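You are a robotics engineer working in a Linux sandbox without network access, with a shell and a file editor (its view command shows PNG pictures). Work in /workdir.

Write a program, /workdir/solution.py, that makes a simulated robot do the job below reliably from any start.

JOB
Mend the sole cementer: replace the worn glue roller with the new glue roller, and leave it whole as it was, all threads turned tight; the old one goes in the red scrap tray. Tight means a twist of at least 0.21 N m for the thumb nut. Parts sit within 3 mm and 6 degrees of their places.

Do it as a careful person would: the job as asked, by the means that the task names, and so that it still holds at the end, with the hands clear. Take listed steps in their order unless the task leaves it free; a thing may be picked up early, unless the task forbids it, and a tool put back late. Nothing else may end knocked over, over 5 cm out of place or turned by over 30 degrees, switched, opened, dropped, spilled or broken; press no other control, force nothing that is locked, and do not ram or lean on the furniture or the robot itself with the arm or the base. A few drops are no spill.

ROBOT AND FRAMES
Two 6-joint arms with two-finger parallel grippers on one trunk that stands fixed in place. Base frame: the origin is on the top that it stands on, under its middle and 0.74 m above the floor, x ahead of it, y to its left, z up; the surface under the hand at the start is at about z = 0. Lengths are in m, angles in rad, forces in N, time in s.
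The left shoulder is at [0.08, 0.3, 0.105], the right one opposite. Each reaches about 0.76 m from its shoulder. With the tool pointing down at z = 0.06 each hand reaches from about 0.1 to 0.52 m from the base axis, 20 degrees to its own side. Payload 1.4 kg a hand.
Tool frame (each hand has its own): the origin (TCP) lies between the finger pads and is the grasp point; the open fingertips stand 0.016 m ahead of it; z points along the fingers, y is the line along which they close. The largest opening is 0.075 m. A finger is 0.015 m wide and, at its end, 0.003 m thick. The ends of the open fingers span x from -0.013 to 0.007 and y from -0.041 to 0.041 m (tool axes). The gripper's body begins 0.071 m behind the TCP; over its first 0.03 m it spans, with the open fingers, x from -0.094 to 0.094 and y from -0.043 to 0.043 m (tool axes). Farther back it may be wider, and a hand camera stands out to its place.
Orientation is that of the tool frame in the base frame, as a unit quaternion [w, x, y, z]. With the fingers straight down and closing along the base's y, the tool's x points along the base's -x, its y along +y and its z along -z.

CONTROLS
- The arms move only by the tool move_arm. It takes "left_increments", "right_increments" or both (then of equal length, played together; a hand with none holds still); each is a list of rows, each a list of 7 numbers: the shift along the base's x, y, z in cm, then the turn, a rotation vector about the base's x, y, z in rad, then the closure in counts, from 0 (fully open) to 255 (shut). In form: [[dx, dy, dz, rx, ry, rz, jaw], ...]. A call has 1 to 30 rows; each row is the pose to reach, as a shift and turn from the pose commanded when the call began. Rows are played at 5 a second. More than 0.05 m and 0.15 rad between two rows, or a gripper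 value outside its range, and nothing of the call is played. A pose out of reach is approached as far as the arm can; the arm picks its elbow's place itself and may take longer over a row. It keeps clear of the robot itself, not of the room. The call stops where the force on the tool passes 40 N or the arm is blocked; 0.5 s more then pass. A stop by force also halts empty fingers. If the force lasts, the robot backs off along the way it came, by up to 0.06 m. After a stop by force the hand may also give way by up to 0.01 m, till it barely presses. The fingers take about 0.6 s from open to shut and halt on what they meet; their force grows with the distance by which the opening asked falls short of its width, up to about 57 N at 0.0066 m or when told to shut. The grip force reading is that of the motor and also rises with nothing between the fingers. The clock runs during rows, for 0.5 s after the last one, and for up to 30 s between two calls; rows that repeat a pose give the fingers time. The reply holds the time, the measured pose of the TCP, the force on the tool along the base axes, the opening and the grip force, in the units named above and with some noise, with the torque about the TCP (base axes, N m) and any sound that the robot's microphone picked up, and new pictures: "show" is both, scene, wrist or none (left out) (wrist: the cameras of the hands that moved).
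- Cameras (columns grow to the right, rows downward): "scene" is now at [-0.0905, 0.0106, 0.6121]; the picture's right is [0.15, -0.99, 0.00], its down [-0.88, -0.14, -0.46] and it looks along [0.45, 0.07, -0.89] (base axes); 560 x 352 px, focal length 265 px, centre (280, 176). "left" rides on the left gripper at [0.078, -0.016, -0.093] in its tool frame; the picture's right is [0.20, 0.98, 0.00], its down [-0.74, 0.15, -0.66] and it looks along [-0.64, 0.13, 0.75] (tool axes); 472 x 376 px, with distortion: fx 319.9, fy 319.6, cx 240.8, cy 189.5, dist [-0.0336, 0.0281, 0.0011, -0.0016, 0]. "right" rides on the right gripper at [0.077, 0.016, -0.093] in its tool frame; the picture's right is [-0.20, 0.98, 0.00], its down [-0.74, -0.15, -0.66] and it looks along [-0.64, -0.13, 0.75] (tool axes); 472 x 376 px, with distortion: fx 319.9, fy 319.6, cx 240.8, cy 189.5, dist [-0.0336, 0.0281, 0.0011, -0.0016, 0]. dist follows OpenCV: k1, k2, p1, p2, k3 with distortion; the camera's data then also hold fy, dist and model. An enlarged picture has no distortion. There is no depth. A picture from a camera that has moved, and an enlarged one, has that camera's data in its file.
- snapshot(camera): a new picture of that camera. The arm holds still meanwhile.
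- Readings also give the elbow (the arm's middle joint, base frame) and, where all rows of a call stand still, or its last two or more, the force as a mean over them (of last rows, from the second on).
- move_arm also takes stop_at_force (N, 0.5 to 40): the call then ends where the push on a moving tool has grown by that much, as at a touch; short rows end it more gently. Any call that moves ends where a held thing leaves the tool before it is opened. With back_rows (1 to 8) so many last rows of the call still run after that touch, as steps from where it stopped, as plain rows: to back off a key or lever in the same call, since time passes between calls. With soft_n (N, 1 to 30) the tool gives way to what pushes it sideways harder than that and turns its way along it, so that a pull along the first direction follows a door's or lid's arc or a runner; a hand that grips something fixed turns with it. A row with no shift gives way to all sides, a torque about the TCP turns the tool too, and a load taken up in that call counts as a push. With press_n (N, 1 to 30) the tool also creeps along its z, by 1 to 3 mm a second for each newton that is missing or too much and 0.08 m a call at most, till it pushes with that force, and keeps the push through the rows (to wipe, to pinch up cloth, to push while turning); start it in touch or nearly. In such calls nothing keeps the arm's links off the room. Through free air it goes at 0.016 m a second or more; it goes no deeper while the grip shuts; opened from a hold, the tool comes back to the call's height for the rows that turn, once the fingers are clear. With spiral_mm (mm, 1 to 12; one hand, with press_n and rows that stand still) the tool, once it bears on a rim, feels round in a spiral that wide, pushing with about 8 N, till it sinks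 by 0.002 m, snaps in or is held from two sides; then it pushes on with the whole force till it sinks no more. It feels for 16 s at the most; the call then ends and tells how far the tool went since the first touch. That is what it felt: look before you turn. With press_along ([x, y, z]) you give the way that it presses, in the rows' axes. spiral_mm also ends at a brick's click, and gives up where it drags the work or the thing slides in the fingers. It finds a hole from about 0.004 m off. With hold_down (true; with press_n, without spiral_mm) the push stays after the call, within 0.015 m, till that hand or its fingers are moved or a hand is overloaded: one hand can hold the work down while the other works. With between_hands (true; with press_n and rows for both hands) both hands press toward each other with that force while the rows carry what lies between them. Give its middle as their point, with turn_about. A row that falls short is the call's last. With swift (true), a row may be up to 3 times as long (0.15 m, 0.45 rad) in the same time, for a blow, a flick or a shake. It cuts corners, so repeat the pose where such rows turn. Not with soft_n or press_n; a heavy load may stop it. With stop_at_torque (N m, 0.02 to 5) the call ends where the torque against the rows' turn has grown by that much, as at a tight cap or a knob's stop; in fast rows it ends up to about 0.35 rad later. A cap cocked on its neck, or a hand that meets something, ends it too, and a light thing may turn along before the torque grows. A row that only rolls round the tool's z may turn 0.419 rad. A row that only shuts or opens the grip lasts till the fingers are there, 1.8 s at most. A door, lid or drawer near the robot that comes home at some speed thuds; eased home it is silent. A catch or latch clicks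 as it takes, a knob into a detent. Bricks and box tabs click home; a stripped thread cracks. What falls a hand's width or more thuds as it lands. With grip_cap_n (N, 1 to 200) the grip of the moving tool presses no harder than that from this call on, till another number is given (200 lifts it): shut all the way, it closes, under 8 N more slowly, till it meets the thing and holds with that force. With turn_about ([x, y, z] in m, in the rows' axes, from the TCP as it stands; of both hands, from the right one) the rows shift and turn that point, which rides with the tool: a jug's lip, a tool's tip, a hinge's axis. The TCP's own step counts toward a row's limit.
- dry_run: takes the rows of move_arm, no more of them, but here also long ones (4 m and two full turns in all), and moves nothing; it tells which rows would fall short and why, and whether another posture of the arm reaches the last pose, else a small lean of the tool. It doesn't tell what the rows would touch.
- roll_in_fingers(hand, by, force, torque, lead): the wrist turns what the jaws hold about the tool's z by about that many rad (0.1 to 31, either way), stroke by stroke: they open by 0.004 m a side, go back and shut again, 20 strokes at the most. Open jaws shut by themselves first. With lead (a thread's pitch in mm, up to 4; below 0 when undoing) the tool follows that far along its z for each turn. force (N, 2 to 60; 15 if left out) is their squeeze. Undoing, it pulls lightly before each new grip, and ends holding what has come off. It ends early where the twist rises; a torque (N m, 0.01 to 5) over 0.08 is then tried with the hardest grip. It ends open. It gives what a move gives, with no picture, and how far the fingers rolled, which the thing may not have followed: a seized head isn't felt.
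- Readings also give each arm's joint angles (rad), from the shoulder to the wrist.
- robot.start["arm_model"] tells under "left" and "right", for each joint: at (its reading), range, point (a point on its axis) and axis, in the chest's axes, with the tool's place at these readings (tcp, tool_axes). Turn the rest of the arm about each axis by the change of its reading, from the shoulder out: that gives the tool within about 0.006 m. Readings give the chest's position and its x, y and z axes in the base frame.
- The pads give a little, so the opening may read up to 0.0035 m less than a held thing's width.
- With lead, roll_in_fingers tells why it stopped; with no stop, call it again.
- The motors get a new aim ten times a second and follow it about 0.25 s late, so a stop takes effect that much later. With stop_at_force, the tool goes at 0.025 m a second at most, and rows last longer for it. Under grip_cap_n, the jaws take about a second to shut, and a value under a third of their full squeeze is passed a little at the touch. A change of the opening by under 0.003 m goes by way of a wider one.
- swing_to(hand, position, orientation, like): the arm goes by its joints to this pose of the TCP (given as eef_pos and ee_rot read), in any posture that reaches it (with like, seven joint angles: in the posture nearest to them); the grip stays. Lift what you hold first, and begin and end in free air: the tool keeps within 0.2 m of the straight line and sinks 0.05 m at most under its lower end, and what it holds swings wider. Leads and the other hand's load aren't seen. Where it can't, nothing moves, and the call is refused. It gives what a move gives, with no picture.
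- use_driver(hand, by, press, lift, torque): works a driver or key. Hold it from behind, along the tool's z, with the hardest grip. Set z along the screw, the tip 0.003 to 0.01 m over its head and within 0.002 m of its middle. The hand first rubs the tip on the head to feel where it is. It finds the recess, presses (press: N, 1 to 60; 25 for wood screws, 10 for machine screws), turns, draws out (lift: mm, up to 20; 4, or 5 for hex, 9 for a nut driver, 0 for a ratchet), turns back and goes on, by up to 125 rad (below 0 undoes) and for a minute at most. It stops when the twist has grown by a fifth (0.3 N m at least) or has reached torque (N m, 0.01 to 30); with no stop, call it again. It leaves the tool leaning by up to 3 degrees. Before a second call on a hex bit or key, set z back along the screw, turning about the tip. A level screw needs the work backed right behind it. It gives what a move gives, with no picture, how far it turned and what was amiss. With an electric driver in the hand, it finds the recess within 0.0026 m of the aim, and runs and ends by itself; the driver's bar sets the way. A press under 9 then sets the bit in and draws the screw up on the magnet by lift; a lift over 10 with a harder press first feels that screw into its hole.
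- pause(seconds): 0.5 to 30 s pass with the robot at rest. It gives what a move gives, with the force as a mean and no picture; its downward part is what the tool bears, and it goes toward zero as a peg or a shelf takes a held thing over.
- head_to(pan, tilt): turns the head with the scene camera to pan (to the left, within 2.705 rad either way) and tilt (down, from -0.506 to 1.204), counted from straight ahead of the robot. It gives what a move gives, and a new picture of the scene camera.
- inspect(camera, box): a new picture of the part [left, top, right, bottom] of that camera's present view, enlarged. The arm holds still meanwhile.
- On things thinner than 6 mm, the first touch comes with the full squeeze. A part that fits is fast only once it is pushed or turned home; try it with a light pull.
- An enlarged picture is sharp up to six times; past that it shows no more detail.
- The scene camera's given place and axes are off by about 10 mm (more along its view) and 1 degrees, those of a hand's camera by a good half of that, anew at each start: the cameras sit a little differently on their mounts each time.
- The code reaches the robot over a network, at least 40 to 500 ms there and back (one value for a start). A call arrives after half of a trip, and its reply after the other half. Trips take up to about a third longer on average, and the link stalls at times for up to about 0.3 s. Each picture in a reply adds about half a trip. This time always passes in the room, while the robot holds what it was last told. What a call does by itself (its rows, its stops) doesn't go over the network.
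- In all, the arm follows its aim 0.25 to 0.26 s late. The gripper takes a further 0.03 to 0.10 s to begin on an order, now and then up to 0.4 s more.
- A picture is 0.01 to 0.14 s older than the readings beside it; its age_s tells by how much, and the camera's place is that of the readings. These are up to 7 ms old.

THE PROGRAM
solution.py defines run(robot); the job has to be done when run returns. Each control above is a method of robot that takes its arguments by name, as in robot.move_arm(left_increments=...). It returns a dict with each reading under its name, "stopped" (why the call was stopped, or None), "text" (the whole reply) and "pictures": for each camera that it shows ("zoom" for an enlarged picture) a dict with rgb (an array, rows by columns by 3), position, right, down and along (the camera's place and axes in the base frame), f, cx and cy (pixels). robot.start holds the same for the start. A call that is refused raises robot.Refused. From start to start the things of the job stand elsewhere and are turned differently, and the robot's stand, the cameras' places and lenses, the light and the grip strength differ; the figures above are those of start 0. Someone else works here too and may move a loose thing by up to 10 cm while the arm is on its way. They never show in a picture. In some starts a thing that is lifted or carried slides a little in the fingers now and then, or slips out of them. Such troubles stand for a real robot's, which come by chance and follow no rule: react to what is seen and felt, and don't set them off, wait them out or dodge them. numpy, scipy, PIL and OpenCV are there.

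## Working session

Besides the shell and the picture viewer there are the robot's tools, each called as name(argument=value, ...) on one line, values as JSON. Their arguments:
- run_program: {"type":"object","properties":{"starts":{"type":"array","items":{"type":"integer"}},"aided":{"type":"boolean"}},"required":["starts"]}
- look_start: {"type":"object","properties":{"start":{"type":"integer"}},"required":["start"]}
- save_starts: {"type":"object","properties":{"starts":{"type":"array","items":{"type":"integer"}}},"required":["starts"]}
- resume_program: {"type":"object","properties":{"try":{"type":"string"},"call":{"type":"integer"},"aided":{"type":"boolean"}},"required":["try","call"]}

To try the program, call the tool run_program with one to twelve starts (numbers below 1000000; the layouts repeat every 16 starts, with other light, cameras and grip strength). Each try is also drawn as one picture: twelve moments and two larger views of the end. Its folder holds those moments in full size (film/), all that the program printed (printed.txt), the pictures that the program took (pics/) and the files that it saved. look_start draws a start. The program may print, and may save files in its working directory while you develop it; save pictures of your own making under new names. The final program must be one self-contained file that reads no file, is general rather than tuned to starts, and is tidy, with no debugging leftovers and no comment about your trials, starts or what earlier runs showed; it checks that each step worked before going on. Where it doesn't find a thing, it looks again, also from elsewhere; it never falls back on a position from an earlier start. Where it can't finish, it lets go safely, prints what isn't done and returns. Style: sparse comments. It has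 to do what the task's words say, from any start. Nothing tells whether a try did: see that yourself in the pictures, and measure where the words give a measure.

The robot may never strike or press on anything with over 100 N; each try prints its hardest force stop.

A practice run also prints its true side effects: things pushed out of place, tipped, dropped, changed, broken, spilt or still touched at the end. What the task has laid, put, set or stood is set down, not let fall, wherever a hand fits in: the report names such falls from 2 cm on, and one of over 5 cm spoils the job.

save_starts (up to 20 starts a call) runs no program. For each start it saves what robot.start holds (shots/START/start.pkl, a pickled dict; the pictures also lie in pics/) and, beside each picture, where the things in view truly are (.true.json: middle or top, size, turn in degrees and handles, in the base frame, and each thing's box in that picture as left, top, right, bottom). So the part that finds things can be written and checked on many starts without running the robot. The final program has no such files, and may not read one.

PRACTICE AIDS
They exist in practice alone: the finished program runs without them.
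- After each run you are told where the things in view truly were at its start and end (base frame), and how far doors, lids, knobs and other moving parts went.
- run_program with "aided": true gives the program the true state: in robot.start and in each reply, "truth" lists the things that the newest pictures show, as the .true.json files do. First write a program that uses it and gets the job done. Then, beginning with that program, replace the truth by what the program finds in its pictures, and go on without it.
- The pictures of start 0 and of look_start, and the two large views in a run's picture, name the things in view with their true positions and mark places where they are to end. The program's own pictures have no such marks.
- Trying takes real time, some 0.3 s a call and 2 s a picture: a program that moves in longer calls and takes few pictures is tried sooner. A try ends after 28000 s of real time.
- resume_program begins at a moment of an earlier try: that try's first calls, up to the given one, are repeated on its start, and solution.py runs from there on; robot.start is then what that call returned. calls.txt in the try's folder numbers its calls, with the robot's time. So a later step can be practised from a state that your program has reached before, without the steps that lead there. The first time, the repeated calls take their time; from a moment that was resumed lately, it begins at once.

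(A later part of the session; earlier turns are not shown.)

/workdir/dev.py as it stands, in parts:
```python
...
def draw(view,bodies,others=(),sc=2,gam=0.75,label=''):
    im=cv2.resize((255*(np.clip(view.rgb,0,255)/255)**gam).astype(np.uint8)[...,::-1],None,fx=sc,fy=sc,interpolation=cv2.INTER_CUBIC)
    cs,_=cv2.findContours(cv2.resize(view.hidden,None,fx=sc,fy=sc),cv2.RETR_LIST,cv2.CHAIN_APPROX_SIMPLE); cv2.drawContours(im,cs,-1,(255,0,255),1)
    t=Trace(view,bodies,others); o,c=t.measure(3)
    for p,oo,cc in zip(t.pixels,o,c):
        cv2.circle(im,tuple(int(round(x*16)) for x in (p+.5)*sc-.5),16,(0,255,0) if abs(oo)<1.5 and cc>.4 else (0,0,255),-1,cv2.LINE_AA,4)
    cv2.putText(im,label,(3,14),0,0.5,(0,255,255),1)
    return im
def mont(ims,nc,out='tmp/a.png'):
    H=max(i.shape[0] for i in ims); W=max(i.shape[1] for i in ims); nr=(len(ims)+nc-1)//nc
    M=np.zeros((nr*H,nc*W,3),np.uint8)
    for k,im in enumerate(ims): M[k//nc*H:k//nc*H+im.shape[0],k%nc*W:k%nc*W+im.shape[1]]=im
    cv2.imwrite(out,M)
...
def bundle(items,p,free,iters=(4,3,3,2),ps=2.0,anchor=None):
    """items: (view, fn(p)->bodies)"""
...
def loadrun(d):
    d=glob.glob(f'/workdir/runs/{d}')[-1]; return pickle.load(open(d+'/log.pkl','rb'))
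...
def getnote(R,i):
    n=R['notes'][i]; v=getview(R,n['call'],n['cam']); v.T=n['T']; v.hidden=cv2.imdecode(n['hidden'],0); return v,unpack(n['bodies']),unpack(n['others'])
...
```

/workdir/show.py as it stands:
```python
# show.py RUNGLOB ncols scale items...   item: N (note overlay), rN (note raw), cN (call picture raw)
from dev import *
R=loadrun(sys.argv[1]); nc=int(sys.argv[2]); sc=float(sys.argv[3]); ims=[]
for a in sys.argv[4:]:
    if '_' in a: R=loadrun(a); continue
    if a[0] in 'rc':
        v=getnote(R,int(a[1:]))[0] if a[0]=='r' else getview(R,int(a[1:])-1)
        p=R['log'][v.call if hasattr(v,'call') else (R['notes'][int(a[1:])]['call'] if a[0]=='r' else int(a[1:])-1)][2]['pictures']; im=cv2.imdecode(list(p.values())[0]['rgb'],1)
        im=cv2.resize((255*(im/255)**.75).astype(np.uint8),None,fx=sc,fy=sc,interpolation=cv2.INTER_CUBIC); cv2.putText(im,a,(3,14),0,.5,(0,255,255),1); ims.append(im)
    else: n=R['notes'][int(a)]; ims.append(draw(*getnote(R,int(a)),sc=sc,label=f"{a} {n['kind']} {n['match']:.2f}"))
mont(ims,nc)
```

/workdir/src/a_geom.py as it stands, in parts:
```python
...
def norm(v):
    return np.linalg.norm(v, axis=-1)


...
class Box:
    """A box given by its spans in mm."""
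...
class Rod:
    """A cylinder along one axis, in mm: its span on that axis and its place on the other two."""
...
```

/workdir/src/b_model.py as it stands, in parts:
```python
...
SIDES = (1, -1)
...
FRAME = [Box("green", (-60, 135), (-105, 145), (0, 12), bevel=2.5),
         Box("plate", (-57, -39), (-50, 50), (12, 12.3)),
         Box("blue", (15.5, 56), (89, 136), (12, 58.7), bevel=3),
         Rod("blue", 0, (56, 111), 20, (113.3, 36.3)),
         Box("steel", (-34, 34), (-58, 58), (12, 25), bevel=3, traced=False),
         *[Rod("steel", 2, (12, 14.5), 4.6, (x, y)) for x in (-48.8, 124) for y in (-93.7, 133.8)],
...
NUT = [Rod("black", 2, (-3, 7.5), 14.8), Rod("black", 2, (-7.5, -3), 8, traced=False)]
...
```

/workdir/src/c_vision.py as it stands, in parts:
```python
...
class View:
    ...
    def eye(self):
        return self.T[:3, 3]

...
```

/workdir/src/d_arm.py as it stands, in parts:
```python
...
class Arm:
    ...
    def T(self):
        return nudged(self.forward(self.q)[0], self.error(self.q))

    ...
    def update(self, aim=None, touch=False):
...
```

```bash
cd /workdir; grep -v "travel\| sight " runs/011_start6/log.txt | cut -c1-170 | sed 's/  */ /g'
```

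```text
[0] ===== step 0 t=0.0 ['locate_machine']
[1] #0 survey sole cementer 0.82 [153.2 67.1 6.7 0.1 0.3 1.3]
[3] machine 0.85 [156.1 66.6 0. 0. 0. 1. ]
[3] ===== step 1 t=4.2 ['get_bearings', 'left']
[4] mount left 0.83 [ 0.1 -3.6 8. -0.1 0.1 -0. ]
[10] ===== step 2 t=15.9 ['park', 'left', 'thumb nut', 170, -50]
[20] [([151, 4, 134], -90.0, 0), ([199, 136, 134], -90.0, 0)]
[22] seized thumb nut 0.0286 22.5
[23] 0 rose 0.9 0.0286 [ 3.3 -3.8 2.6]
[27] seized thumb nut 0.0288 21.4
[28] 1 rose 0.7 0.0288 [2.2 0.9 0.6]
[32] seized thumb nut 0.0291 21.3
[33] 2 rose 1.0 0.0291 [ 2.6 -1.7 1.3]
[37] seized thumb nut 0.0291 22.2
[38] 3 rose 0.9 0.0291 [ 3.8 -2.5 -0.9]
[41] [([151, 4, 134], -90.0, 0), ([199, 136, 136], -105.0, 0)]
[43] seized thumb nut 0.0288 21.4
[44] 4 rose 0.8 0.0286 [ 0.3 0.2 -0.4]
[48] seized thumb nut 0.0283 21.4
[49] 5 rose 0.5 0.0277 [ 1.9 -1.6 2.1]
[53] seized thumb nut 0.0269 21.2
[54] 6 rose 0.4 0.0269 [1.6 0.4 0.1]
[55] 6 pull 0.6 0.0269 [-2.5 2.3 -9.3]
[60] seized thumb nut 0.0272 23.4
[61] 7 rose 0.5 0.0272 [ 2.9 -0.7 2.3]
[62] 7 pull 0.9 0.0272 [-2.8 2.5 -9.7]
[66] [([151, 4, 134], -90.0, 0), ([199, 136, 138], -126.0, 0)]
[68] seized thumb nut 0.0277 20.4
[69] 8 rose 1.1 0.0272 [ 2.7 -2.2 0.2]
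[70] 8 pull 1.2 0.0272 [-2.9 1.2 -7.9]
[75] seized thumb nut 0.028 21.4
[76] 9 rose 0.8 0.0274 [ 1.7 -0.6 -0.3]
[77] 9 pull 0.9 0.0274 [-2.4 1.7 -6.2]
[82] seized thumb nut 0.0277 20.3
[83] 10 rose 0.6 0.0272 [ 0.9 -1.6 -1.2]
[84] 10 pull 0.9 0.0272 [ -1.4 3.1 -12.4]
[89] seized thumb nut 0.0277 21.6
[90] 11 rose 0.5 0.0272 [ 4.7 -1.5 0.7]
[91] 11 pull 0.7 0.0272 [ -3.2 3. -11.1]
[95] [([151, 4, 134], -90.0, 0), ([199, 136, 141], -128.0, 0)]
[97] seized thumb nut 0.0277 22.5
[98] 12 rose 3.5 0.0274 [ 1.6 -1.3 0.5]
[99] 12 pull 8.8 0.0274 [-1.5 -1.4 0. ]
[102] watch 0.84 [-0. -0.1 0.3 -0. -0. -0. ]
[102] #11 measure thumb nut n=21 0.79 [ 0. 0.3 -0.4 -0.1 -0.2 0. ]
[102] #12 measure thumb nut n=21 0.79 [ 0. 0.3 -0.4 -0.1 -0.2 0. ]
[102] check thumb nut at [198.1 137.5 155.3] rot [ 0.3 -0.2 0.6] err [ 0.1 -0.5 0.3] true yaw/tilt -72.0 0
[104] #14 measure thumb nut n=22 0.77 [-0.1 0. -0. -0.1 -0. -0. ]
[104] check thumb nut at [346.7 14.9 19.2] rot [-1.1 -0.7 -0.6] err [-0.3 -3.1 -1.8] true yaw/tilt -73.0 1
[106] down 0.003 [-2. 1.3 -1.5 0. 0.2 -0.1] [ 0.3 -0.6 5.5]
[107] down 0.006 [-2. 1.2 -1.6 0. 0.2 0.1] [ 0.7 -0.5 4.9]
[111] #16 measure thumb nut n=25 0.60 [ 0.8 1.3 1.1 -0.6 -0.1 0. ]
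[111] check thumb nut at [343.6 22.4 7.4] rot [-0.6 -0.1 0.2] err [ 0.6 -2.6 -0.6] true yaw/tilt -72.0 0
[111] ===== step 3 t=242.5 ['rest', 'left']
[112] ===== step 4 t=247.2 ['get_bearings', 'right']
[113] mount right 0.90 [ 3.4 1.1 -6.5 0.2 0.1 -0.1]
[119] ===== step 5 t=259.8 ['park', 'right', 'thumb nut', 170, -145]
[129] [([151, 4, 134], -90.0, 0), ([343, 25, 8], -72.0, 0)]
[131] seized thumb nut 0.0283 21.5
[132] 0 rose 1.2 0.028 [2.1 1.8 0.2]
[136] seized thumb nut 0.0286 22.2
[137] 1 rose 1.6 0.0283 [0.7 4.3 2.2]
[141] seized thumb nut 0.0288 22.0
[142] 2 rose 0.9 0.0288 [0.7 0.5 0.6]
[146] seized thumb nut 0.0288 20.9
[147] 3 rose 1.4 0.0291 [ 1.3 2. -0.3]
[150] [([151, 4, 136], -104.0, 0), ([343, 25, 8], -72.0, 0)]
[152] seized thumb nut 0.0291 21.5
[153] 4 rose 1.2 0.0291 [1.4 3.6 1.7]
[157] seized thumb nut 0.0288 22.0
[158] 5 rose 1.4 0.0288 [0.3 2.3 1.2]
[162] seized thumb nut 0.0283 22.0
[163] 6 rose 1.3 0.0277 [0.7 2.8 0.6]
[164] 6 pull 1.9 0.0277 [ 0.1 -4.1 -8.8]
[169] seized thumb nut 0.0274 21.3
[170] 7 rose 1.0 0.0274 [1.5 4.1 2.8]
[171] 7 pull 1.6 0.0274 [-0.5 -2.7 -6.6]
[175] [([151, 4, 138], -130.0, 0), ([343, 25, 8], -72.0, 0)]
[177] seized thumb nut 0.0277 21.5
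[178] 8 rose 1.1 0.0274 [1.2 5.9 2.1]
[179] 8 pull 1.3 0.0274 [ 0.4 -6.2 -11.4]
[184] seized thumb nut 0.0277 20.9
[185] 9 rose 1.5 0.0274 [0. 0.6 0.7]
[186] 9 pull 2.0 0.0274 [ 0. -4.1 -10.8]
[191] seized thumb nut 0.0277 21.3
[192] 10 rose 1.0 0.0274 [1.6 4. 0.9]
[193] 10 pull 1.8 0.0274 [ 0.8 0.6 -10.3]
[198] seized thumb nut 0.0277 21.0
[199] 11 rose 1.1 0.0274 [ 1.1 2.6 -0.7]
[200] 11 pull 1.7 0.0274 [ 1. -2.1 -10.3]
[204] [([151, 4, 141], -131.0, 0), ([343, 25, 8], -72.0, 0)]
[206] seized thumb nut 0.0277 20.8
[207] 12 rose 1.9 0.0274 [1.3 5.7 2.5]
[208] 12 pull 8.6 0.0274 [-0.3 -1.6 -3. ]
[211] watch 0.82 [ 0. 0. 0.1 0. -0. 0. ]
[211] #27 measure thumb nut n=24 0.83 [ 0.2 0.5 -0.3 -0.1 -0.1 0. ]
[211] #28 measure thumb nut n=24 0.83 [ 0.2 0.5 -0.3 -0.1 -0.1 0. ]
[211] check thumb nut at [149.9 4.1 156.4] rot [ 0.1 0.4 -0. ] err [-0.1 0.1 -0.6] true yaw/tilt -25.0 1
[213] #30 measure thumb nut n=25 0.82 [-0. -0. -0. 0.2 -0. 0. ]
[213] check thumb nut at [345.7 -75.8 19.5] rot [ 0.2 -0.2 -0.7] err [-3.3 1.2 -3.5] true yaw/tilt -25.0 1
[215] down 0.003 [-0.9 -0.7 -3.1 -0. 0. -0.3] [-2.4 -2. 1.5]
[216] down 0.006 [-0.8 -0.4 -3.1 0.1 -0.1 -0.4] [ 2.2 -0.4 3. ]
[217] down 0.009000000000000001 [-0.8 -0.6 -3.4 -0. 0. -0.3] [-1. -0.8 5.3]
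[221] #32 measure thumb nut n=37 0.74 [ 0.3 -0.7 1. -0.4 0. 0. ]
[221] check thumb nut at [344.4 -76.4 5.5] rot [-0.4 0.1 -0.4] err [-3.6 1.6 -2.5] true yaw/tilt -25.0 0
[221] ===== step 6 t=485.5 ['rest', 'right']
[222] ===== step 7 t=489.7 ['park', 'left', 'bridge plate', 100, -2, 12]
[231] seized bridge plate 0.0137 57.8
[232] lift [-0.3 0.1 -5.7 0.5 0.2 0.2] [-1.3 2.3 -5.3] 0.0137
[233] lift [-0.5 0.2 -4.2 0.5 0.2 0.3] [-0.5 2.4 -4.8] 0.0137
[235] watch 0.82 [-0.1 -0. 0.3 -0. -0. -0. ]
[235] #36 measure bridge plate n=186 0.90 [-0. 0.3 -0.1 0. 0. 0.1]
[235] #37 measure bridge plate n=186 0.90 [-0. 0.3 -0.1 0. 0. 0.1]
[235] check bridge plate at [174.2 70.3 151.7] rot [0.5 0.3 0.3] err [-0.8 0.3 -0.3] true yaw/tilt -90.0 1
[237] #39 measure bridge plate n=76 0.93 [ 0. -0.1 -0.1 0. -0. 0.2]
[237] check bridge plate at [269.5 70.4 78.1] rot [ 0.8 0.6 -0.2] err [ 0.5 -0.6 -0.9] true yaw/tilt -90.0 1
[240] down 0.003 [-0.3 0.4 -1.2 -0. -0.1 0.2] [-2.5 1. 1.5]
[241] down 0.006 [-0.3 0.3 -1.1 -0.1 -0.2 0.3] [ 1.9 -0.9 5.5]
[245] #41 measure bridge plate n=88 0.93 [ 0.3 0.2 0.4 -0. 0.1 0.2]
[245] check bridge plate at [274.8 68.3 25.5] rot [-0.1 -0. 0.6] err [-0.2 -0.7 -0.5] true yaw/tilt -90.0 0
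[245] ===== step 8 t=513.3 ['rest', 'left']
[246] ===== step 9 t=517.5 ['park', 'right', 'pressure roller', 0, -235]
[255] seized pressure roller 0.0336 57.8
[256] lift [-0.7 -0.5 -5.2 -0.2 -0. -0.1] [ 0.4 -2.8 -5.8] 0.0336
[257] lift [-2.2 -5.3 -6.7 -1.7 0.5 0.1] [-2.5 -5. -6.1] 0.0336
[259] watch 0.77 [-0. -0. 0.3 -0. -0. -0. ]
[259] #45 measure pressure roller n=0 0.00 [0. 0. 0. 0. 0. 0.]
[259] #46 measure pressure roller n=0 0.00 [0. 0. 0. 0. 0. 0.]
[259] check pressure roller at [172.7 64.5 126.4] rot [-1.7 0.5 0.1] err [-0.3 0.5 -1.6] true yaw/tilt -90.0 2
[261] #48 measure pressure roller n=0 0.00 [0. 0. 0. 0. 0. 0.]
[261] check pressure roller at [ 168.6 -169.2 26.9] rot [-1.1 0.9 -0.3] err [-2.4 -0.2 -3.1] true yaw/tilt -90.0 1
[265] down 0.003 [-1.1 1. 0. 0.2 0.1 -0.4] [-2.1 -2.5 7. ]
[269] #50 measure pressure roller n=0 0.00 [0. 0. 0. 0. 0. 0.]
[269] check pressure roller at [ 173.7 -163.6 15.9] rot [ 0.2 0.1 -0.5] err [ 0.7 0.4 -1.1] true yaw/tilt -91.0 11
[269] ===== step 10 t=543.8 ['park', 'right', 'gap block', 172, -235]
[278] seized gap block 0.0028 58.2
[279] lift [-0.6 0. -3.3 -0.2 -0.1 -0.1] [ 0.2 -0.5 -3.7] 0.0028
[280] lift [-0.2 -0.2 -2.1 -0.3 -0.2 -0.1] [-1.5 -4.1 -4. ] 0.0028
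[281] lift [-0.9 -1.7 -4.1 -0.9 0.2 -0.1] [-2. -2.3 -3.4] 0.0028
[283] watch 0.75 [-0.1 -0. 0.3 -0. -0. -0. ]
[283] #54 measure gap block n=80 0.85 [ 0.8 1.1 0.5 -1.5 -0.5 -0.4]
[283] #55 measure gap block n=80 0.85 [ 0.8 1.1 0.5 -1.5 -0.5 -0.4]
[283] check gap block at [173.3 -16.7 149.6] rot [ 1. -0.9 179.5] err [ 0.3 -0.7 0.6] true yaw/tilt -91.0 1
[285] #57 measure gap block n=24 0.63 [ 0. -0. -0.1 0.5 0.2 -0.3]
[285] check gap block at [ 344.3 -167. 38.5] rot [ -0.1 2.1 179.4] err [-1.7 -2. -2.5] true yaw/tilt -91.0 2
[287] down 0.003 [ 0.8 1.3 -3.1 0.3 0.2 -0.1] [1.7 0.3 3.2]
[288] down 0.006 [ 0.7 2. -2.9 0.3 -0.2 0. ] [3.1 0.1 2.5]
[292] #59 measure gap block n=46 0.75 [-0.6 -0.3 0.1 0.4 -0.6 0.2]
[292] check gap block at [ 347.9 -162.5 27.2] rot [ -0.7 0. -179.8] err [-2.1 -0.5 -2.8] true yaw/tilt -90.0 0
[292] ===== step 11 t=567.5 ['rest', 'right']
[293] ===== step 12 t=571.8 ['park', 'left', 'gap block', 172, 40]
[302] seized gap block 0.0028 57.8
[303] lift [-0.1 -0.3 -3.2 0.3 0.4 0.3] [-0.7 0.5 -2.8] 0.0028
[304] lift [ 0.3 -0.4 -3.4 0.4 0.4 0.1] [-0.5 0.7 -4. ] 0.0028
[305] lift [-0.4 0.7 -3.2 0.6 0.4 0.3] [ 0.1 1.2 -3.4] 0.0028
[307] watch 0.75 [-0.1 -0. 0.4 -0. -0. -0. ]
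[307] #63 measure gap block n=90 0.82 [-0.6 -0.1 0.3 -0.1 1.1 0.8]
[307] #64 measure gap block n=90 0.82 [-0.6 -0.1 0.3 -0.1 1.1 0.8]
[307] check gap block at [173.8 155.3 149.7] rot [0.5 1.5 1.1] err [0.8 0.3 0.7] true yaw/tilt 91.0 1
[309] #66 measure gap block n=27 0.80 [ 0.1 -0. 0. -0. -0.2 -0.3]
[309] check gap block at [345.1 111.3 58.7] rot [ 0.9 -0.1 -0.3] err [ 0.1 -0.7 -0.3] true yaw/tilt 90.0 2
[313] down 0.003 [ 0.8 -1.4 -0.3 -0.4 -0. 0. ] [-0.2 -0.2 4. ]
[314] down 0.006 [ 0.4 -1.9 -0.8 -0.4 -0.2 -0.2] [0.6 0.6 7.6]
[318] #68 measure gap block n=40 0.69 [ 2.5 0.3 1. -0.6 -0.8 -0.5]
[318] check gap block at [350. 108. 31.1] rot [-1. -0.9 -0.4] err [ 2. -1. 1.1] true yaw/tilt 90.0 0
[318] real 859 cpu 25
```

View /workdir/runs/011_start6/film.png

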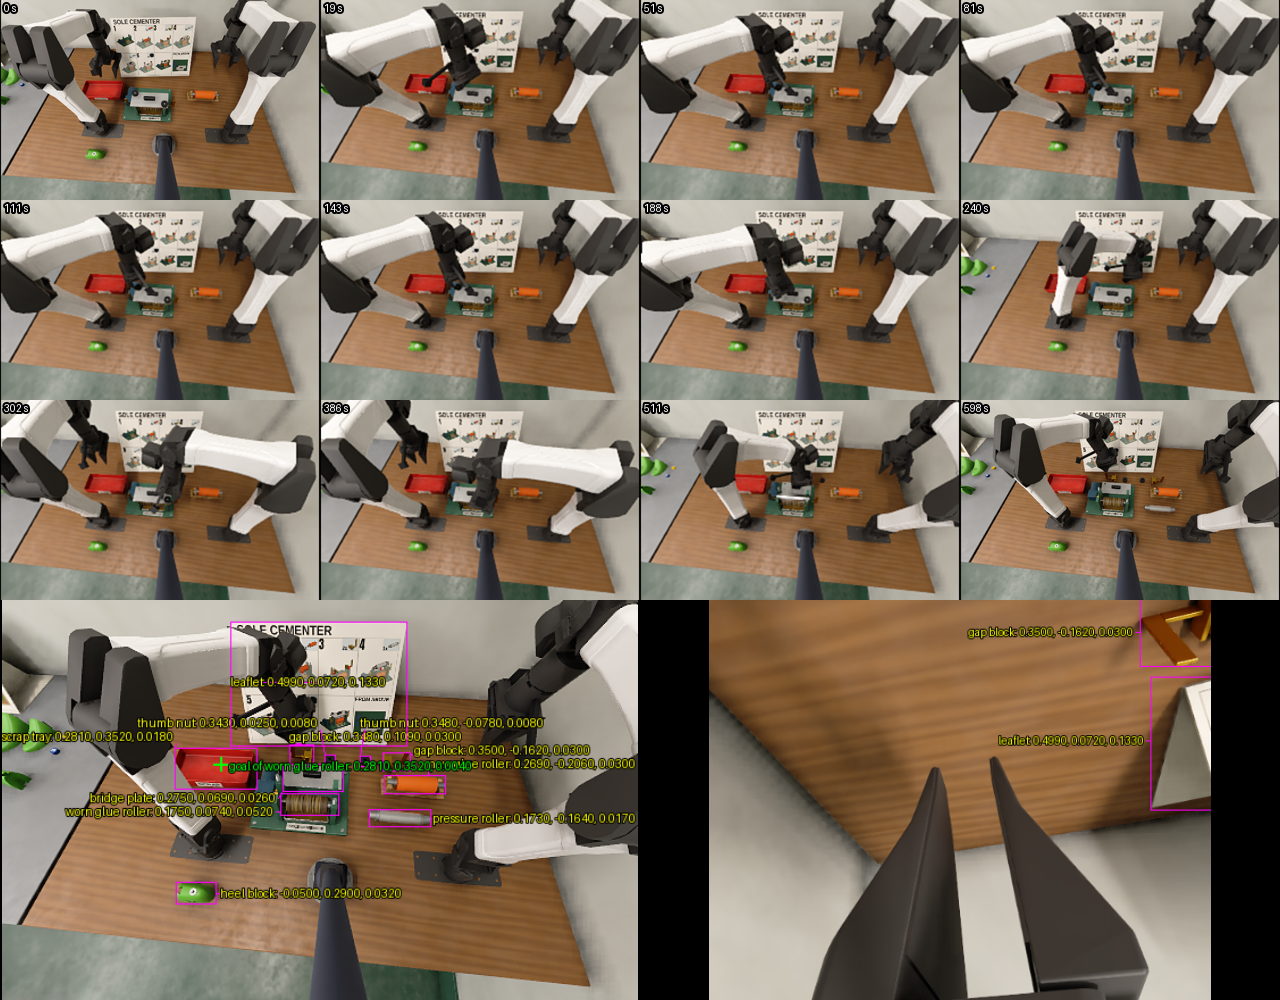

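```bash
cd /workdir && python3 show.py 011_start6 3 1.15 r46 r55 r64 r45 r54 r63 r50 r59 r37 && python3 - <<'E'
from dev import *
R=loadrun('011_start6')
seen=set()
for n,k,r in R['log']:
    for t in r.get('truth') or []:
        if t['name']=='pressure roller' and str(t) not in seen: seen.add(str(t)); print(t)
E
```

```text
{'name': 'pressure roller', 'centre': [0.175, 0.07, 0.098], 'size': [0.15, 0.034, 0.034], 'yaw': -90.0, 'tilt': 0, 'foot_top_z': [0.081, 0.115]}
{'name': 'pressure roller', 'centre': [0.175, 0.069, 0.111], 'size': [0.15, 0.034, 0.034], 'yaw': -90.0, 'tilt': 1, 'foot_top_z': [0.093, 0.128]}
{'name': 'pressure roller', 'centre': [0.173, 0.064, 0.128], 'size': [0.15, 0.034, 0.034], 'yaw': -90.0, 'tilt': 2, 'foot_top_z': [0.108, 0.147]}
{'name': 'pressure roller', 'centre': [0.171, -0.169, 0.03], 'size': [0.15, 0.034, 0.034], 'yaw': -90.0, 'tilt': 1, 'foot_top_z': [0.012, 0.048]}
{'name': 'pressure roller', 'centre': [0.171, -0.169, 0.03], 'size': [0.15, 0.034, 0.034], 'yaw': -90.0, 'tilt': 1, 'foot_top_z': [0.012, 0.047]}
{'name': 'pressure roller', 'centre': [0.172, -0.17, 0.023], 'size': [0.15, 0.034, 0.034], 'yaw': -90.0, 'tilt': 0, 'foot_top_z': [0.006, 0.041]}
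{'name': 'pressure roller', 'centre': [0.176, -0.167, 0.022], 'size': [0.15, 0.034, 0.034], 'yaw': -90.0, 'tilt': 0, 'foot_top_z': [0.005, 0.039]}
{'name': 'pressure roller', 'centre': [0.176, -0.166, 0.023], 'size': [0.15, 0.034, 0.034], 'yaw': -90.0, 'tilt': 1, 'foot_top_z': [0.005, 0.041]}
{'name': 'pressure roller', 'centre': [0.176, -0.164, 0.019], 'size': [0.15, 0.034, 0.034], 'yaw': -90.0, 'tilt': 1, 'foot_top_z': [0.001, 0.037]}
{'name': 'pressure roller', 'centre': [0.177, -0.164, 0.019], 'size': [0.15, 0.034, 0.034], 'yaw': -91.0, 'tilt': 1, 'foot_top_z': [0.001, 0.037]}
{'name': 'pressure roller', 'centre': [0.174, -0.164, 0.017], 'size': [0.15, 0.034, 0.034], 'yaw': -91.0, 'tilt': 11, 'foot_top_z': [-0.003, 0.037]}
{'name': 'pressure roller', 'centre': [0.173, -0.164, 0.017], 'size': [0.15, 0.034, 0.034], 'yaw': -91.0, 'tilt': 11, 'foot_top_z': [-0.003, 0.037]}
```

View /workdir/tmp/a.png

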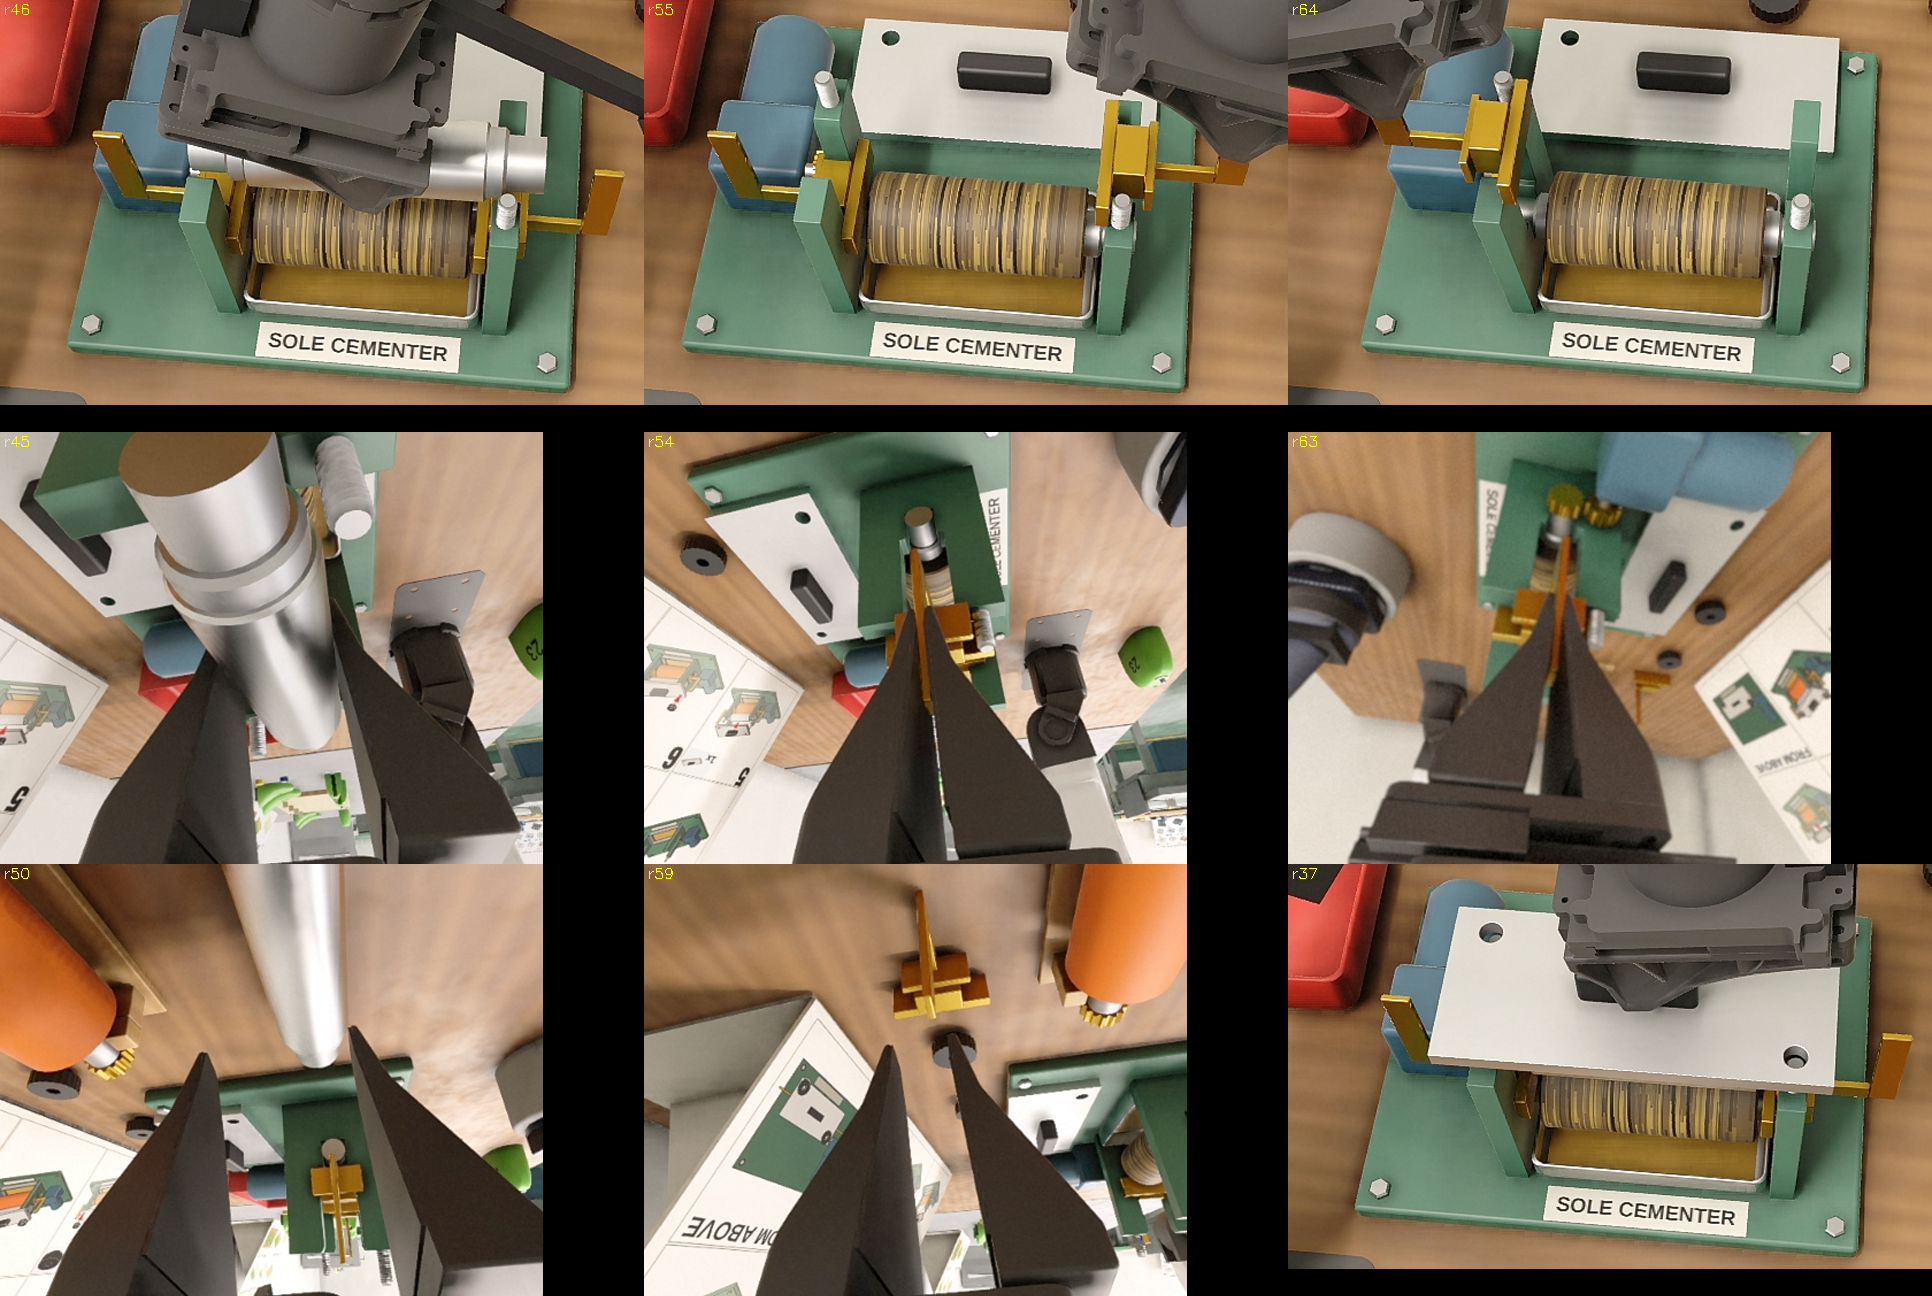

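```bash
cd /workdir && cat > crop.py <<'E'
# crop.py ncols size  RUN:note:x0,y0,w[:o] ...
from dev import *
nc=int(sys.argv[1]); S=int(sys.argv[2]); ims=[]; RR={}
for a in sys.argv[3:]:
    f=a.split(':'); R=RR.setdefault(f[0],None) or loadrun(f[0]); RR[f[0]]=R; x,y,w=map(int,f[2].split(',')); sc=S/w
    if len(f)>3: im=draw(*getnote(R,int(f[1])),sc=sc)
    else:
        if f[1][0]=='c': p=list(R['log'][int(f[1][1:])-1][2]['pictures'].values())[0]
        else: n=R['notes'][int(f[1])]; p=R['log'][n['call']][2]['pictures'][n['cam']]
        im=cv2.resize((255*(cv2.imdecode(p['rgb'],1)/255)**.7).astype(np.uint8),None,fx=sc,fy=sc,interpolation=cv2.INTER_CUBIC)
    ims.append(im[int(y*sc):int(y*sc)+S,int(x*sc):int(x*sc)+S])
mont(ims,nc)
E
python3 crop.py 3 500 011_start6:55:90,50,170 011_start6:64:100,50,150 011_start6:64:380,70,160 011_start6:54:170,20,190 011_start6:59:180,15,160 011_start6:50:220,200,170
```

```text
(no output)
```

View /workdir/tmp/a.png

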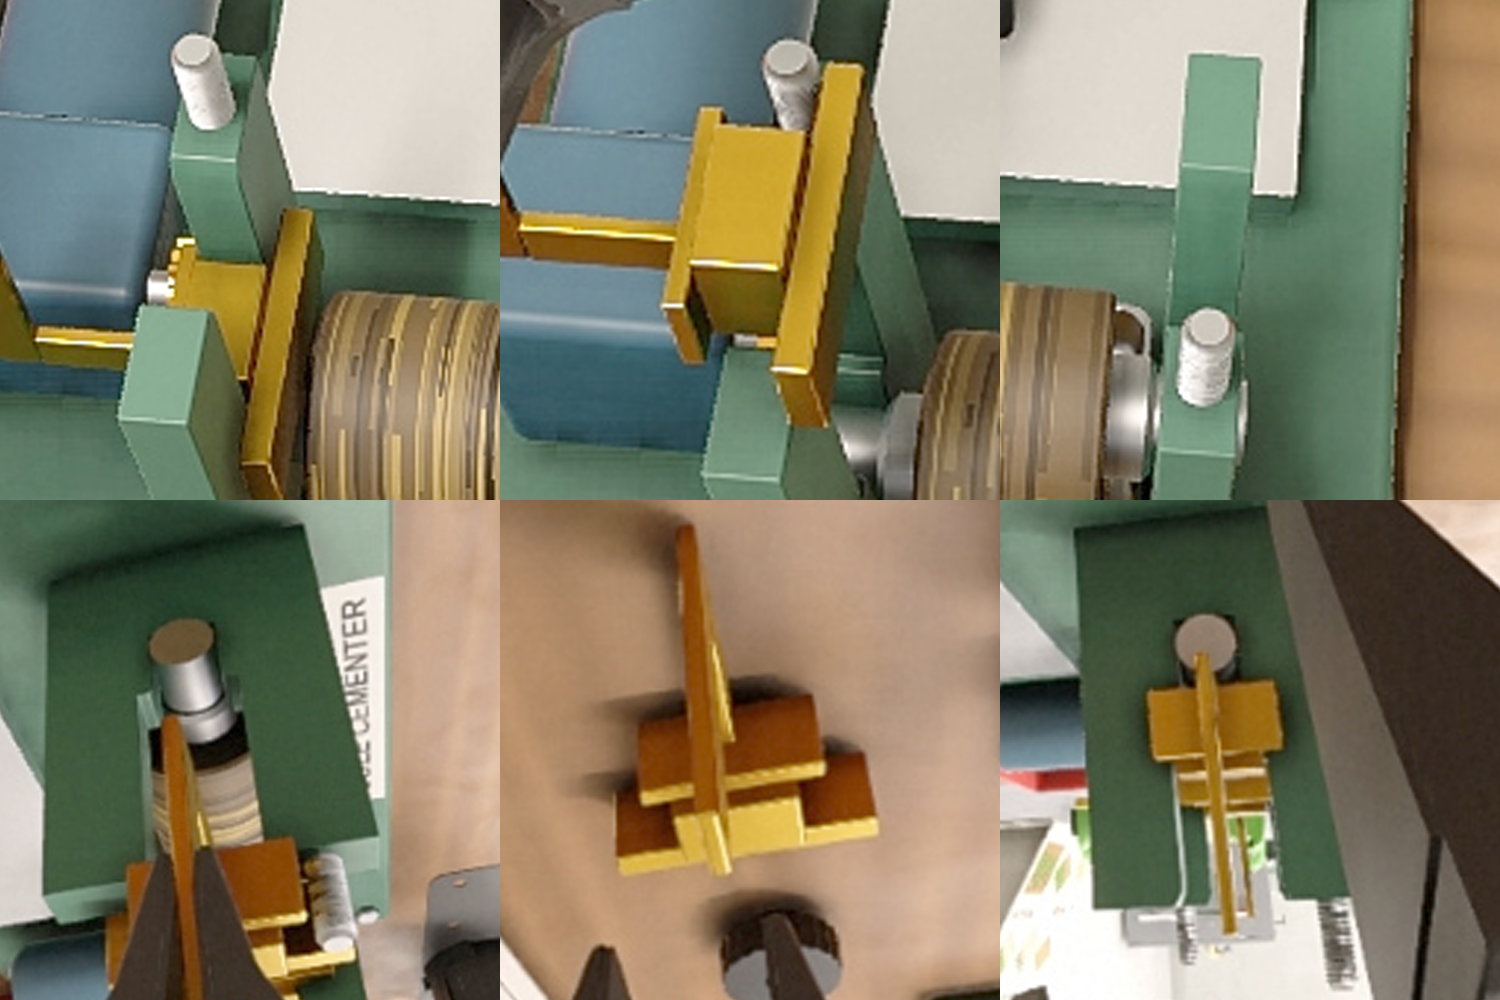

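```bash
cd /workdir && cat > t11.py <<'E'
from dev import *
p=dict(sw=11.7,sz=64,lw=8.7,bz=44,sr=4,st=138,y0=60,y1=72,pw=36,pt=118,
 gd=50,gcr=11,gc=59,gj=8,gg=11,gg0=75, pd=52,pcr=14,pc=59,pj=11,
 bi=-25.5,bih=-13,bw=11,bwh=-13,bo0=-11,bo1=-8,bow=17,boh=-13,ah=-20,ah0=-30,t0=18.5, nr=14.8,n0=-3)
def frame(p): return FRAME[:9]+[Box("green",(i*p['sw'],i*p['pw']),(j*p['y0'],j*p['y1']),(12,p['pt'])) for i in SIDES for j in SIDES]+[Box("green",(i*p['lw'],i*p['sw']),(j*p['y0'],j*p['y1']),(12,p['sz'])) for i in SIDES for j in SIDES]+[Box("green",(-p['lw'],p['lw']),(j*p['y0'],j*p['y1']),(12,p['bz'])) for j in SIDES]+[Rod("plate",2,(118,p['st']),p['sr'],(24*j,66*j)) for j in SIDES]
def glue(p,c): return [Rod(c,1,(-p['gd'],p['gd']),22),Rod("steel",1,(-p['gc'],p['gc']),p['gcr']),Rod("steel",1,(-75,p['gg0']),p['gj']),Rod("brass",1,(p['gg0'],83),p['gg'])]
def press(p): return [Rod("plate",1,(-p['pd'],p['pd']),17),Rod("plate",1,(-p['pc'],p['pc']),p['pcr']),Rod("plate",1,(-75,75),p['pj'])]
def block(p): return [Box("brass",(-1.5,1.5),(p['t0'],31),(-30,30)),Box("brass",(-1.5,1.5),(p['bo1'],p['t0']),(p['ah0'],p['ah'])),Box("brass",(-26,26),(-31,p['bi']),(-30,p['bih'])),Box("brass",(-p['bow'],p['bow']),(p['bo0'],p['bo1']),(-30,p['boh'])),Box("brass",(-p['bw'],p['bw']),(p['bi'],p['bo0']),(-30,p['bwh']))]
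def nut(p): return [Rod("black",2,(p['n0'],7.5),p['nr']),NUT[1]]
def remake(sh,p):
    c=sh[0].colour
    return frame(p) if c=='green' else glue(p,c) if c in('worn','orange') else press(p) if c=='steel' else block(p) if c=='brass' else nut(p) if c=='black' else sh
p.update(bih=-7,bwh=-7,boh=-12)
items=[]
for run in ('011_start6','011_start1'):
    R=loadrun(run); seen={}
    for i,n in enumerate(R['notes']):
        if i>=33: seen[n['call']]=i
    for i in seen.values():
        v,B,O=getnote(R,i); v.tag=f'{run[-1]}:{i}'
        al=B+O; M=[T for sh,T in al if sh[0].colour=='green'][0]
        near=[(sh,T) for sh,T in al if norm((T[:3,3]-M[:3,3])[:2])<.12 and abs(T[0,3]-M[0,3])<.04]
        if norm(v.eye[:2]-M[:2,3])>.27 and v.eye[2]<.4: continue
        v.others=[b for b in al if not any(b is c or b[1] is c[1] for c in near)]
        items.append((v,lambda p,near=near:[(remake(sh,p),T) for sh,T in near]))
print(len(items))
free=[k for k in p if k not in('nr','n0')]
bundle(items,p,free,iters=(8,6,4,3,3,2),ps=3)
pickle.dump(p,open('tmp/p.pkl','wb'))
sel=[it for it in items if it[0].tag in ('6:45','6:46','6:54','6:64','6:63','6:55')]
mont([draw(v,fn(p),v.others,sc=1.2,label=v.tag) for v,fn in sel],3)
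E
time python3 t11.py
```

```text
40
rms 0.903 rms 0.691 rms 0.513 rms 0.414 rms 0.403 rms 0.302 
sw=12.5(0.1) sz=64.1(0.9) lw=8.5(0.3) bz=43.0(1.1) sr=3.9(0.0) st=136.5(0.2) y0=60.2(0.1) y1=71.9(0.1) pw=36.0(0.0) pt=117.8(0.1) gd=49.9(0.1) gcr=10.9(0.3) gc=57.8(0.2) gj=7.8(0.2) gg=10.0(0.2) gg0=75.6(0.6) pd=52.4(0.2) pcr=13.9(0.2) pc=59.4(0.3) pj=12.0(0.1) bi=-25.5(0.1) bih=-11.2(0.3) bw=11.5(0.1) bwh=-8.7(0.2) bo0=-11.0(0.2) bo1=-7.7(0.1) bow=16.7(0.1) boh=-13.3(0.2) ah=-20.7(0.2) ah0=-30.0(0.2) t0=18.5(0.1)
real	0m18.918s
user	0m22.308s
sys	0m0.286s
```

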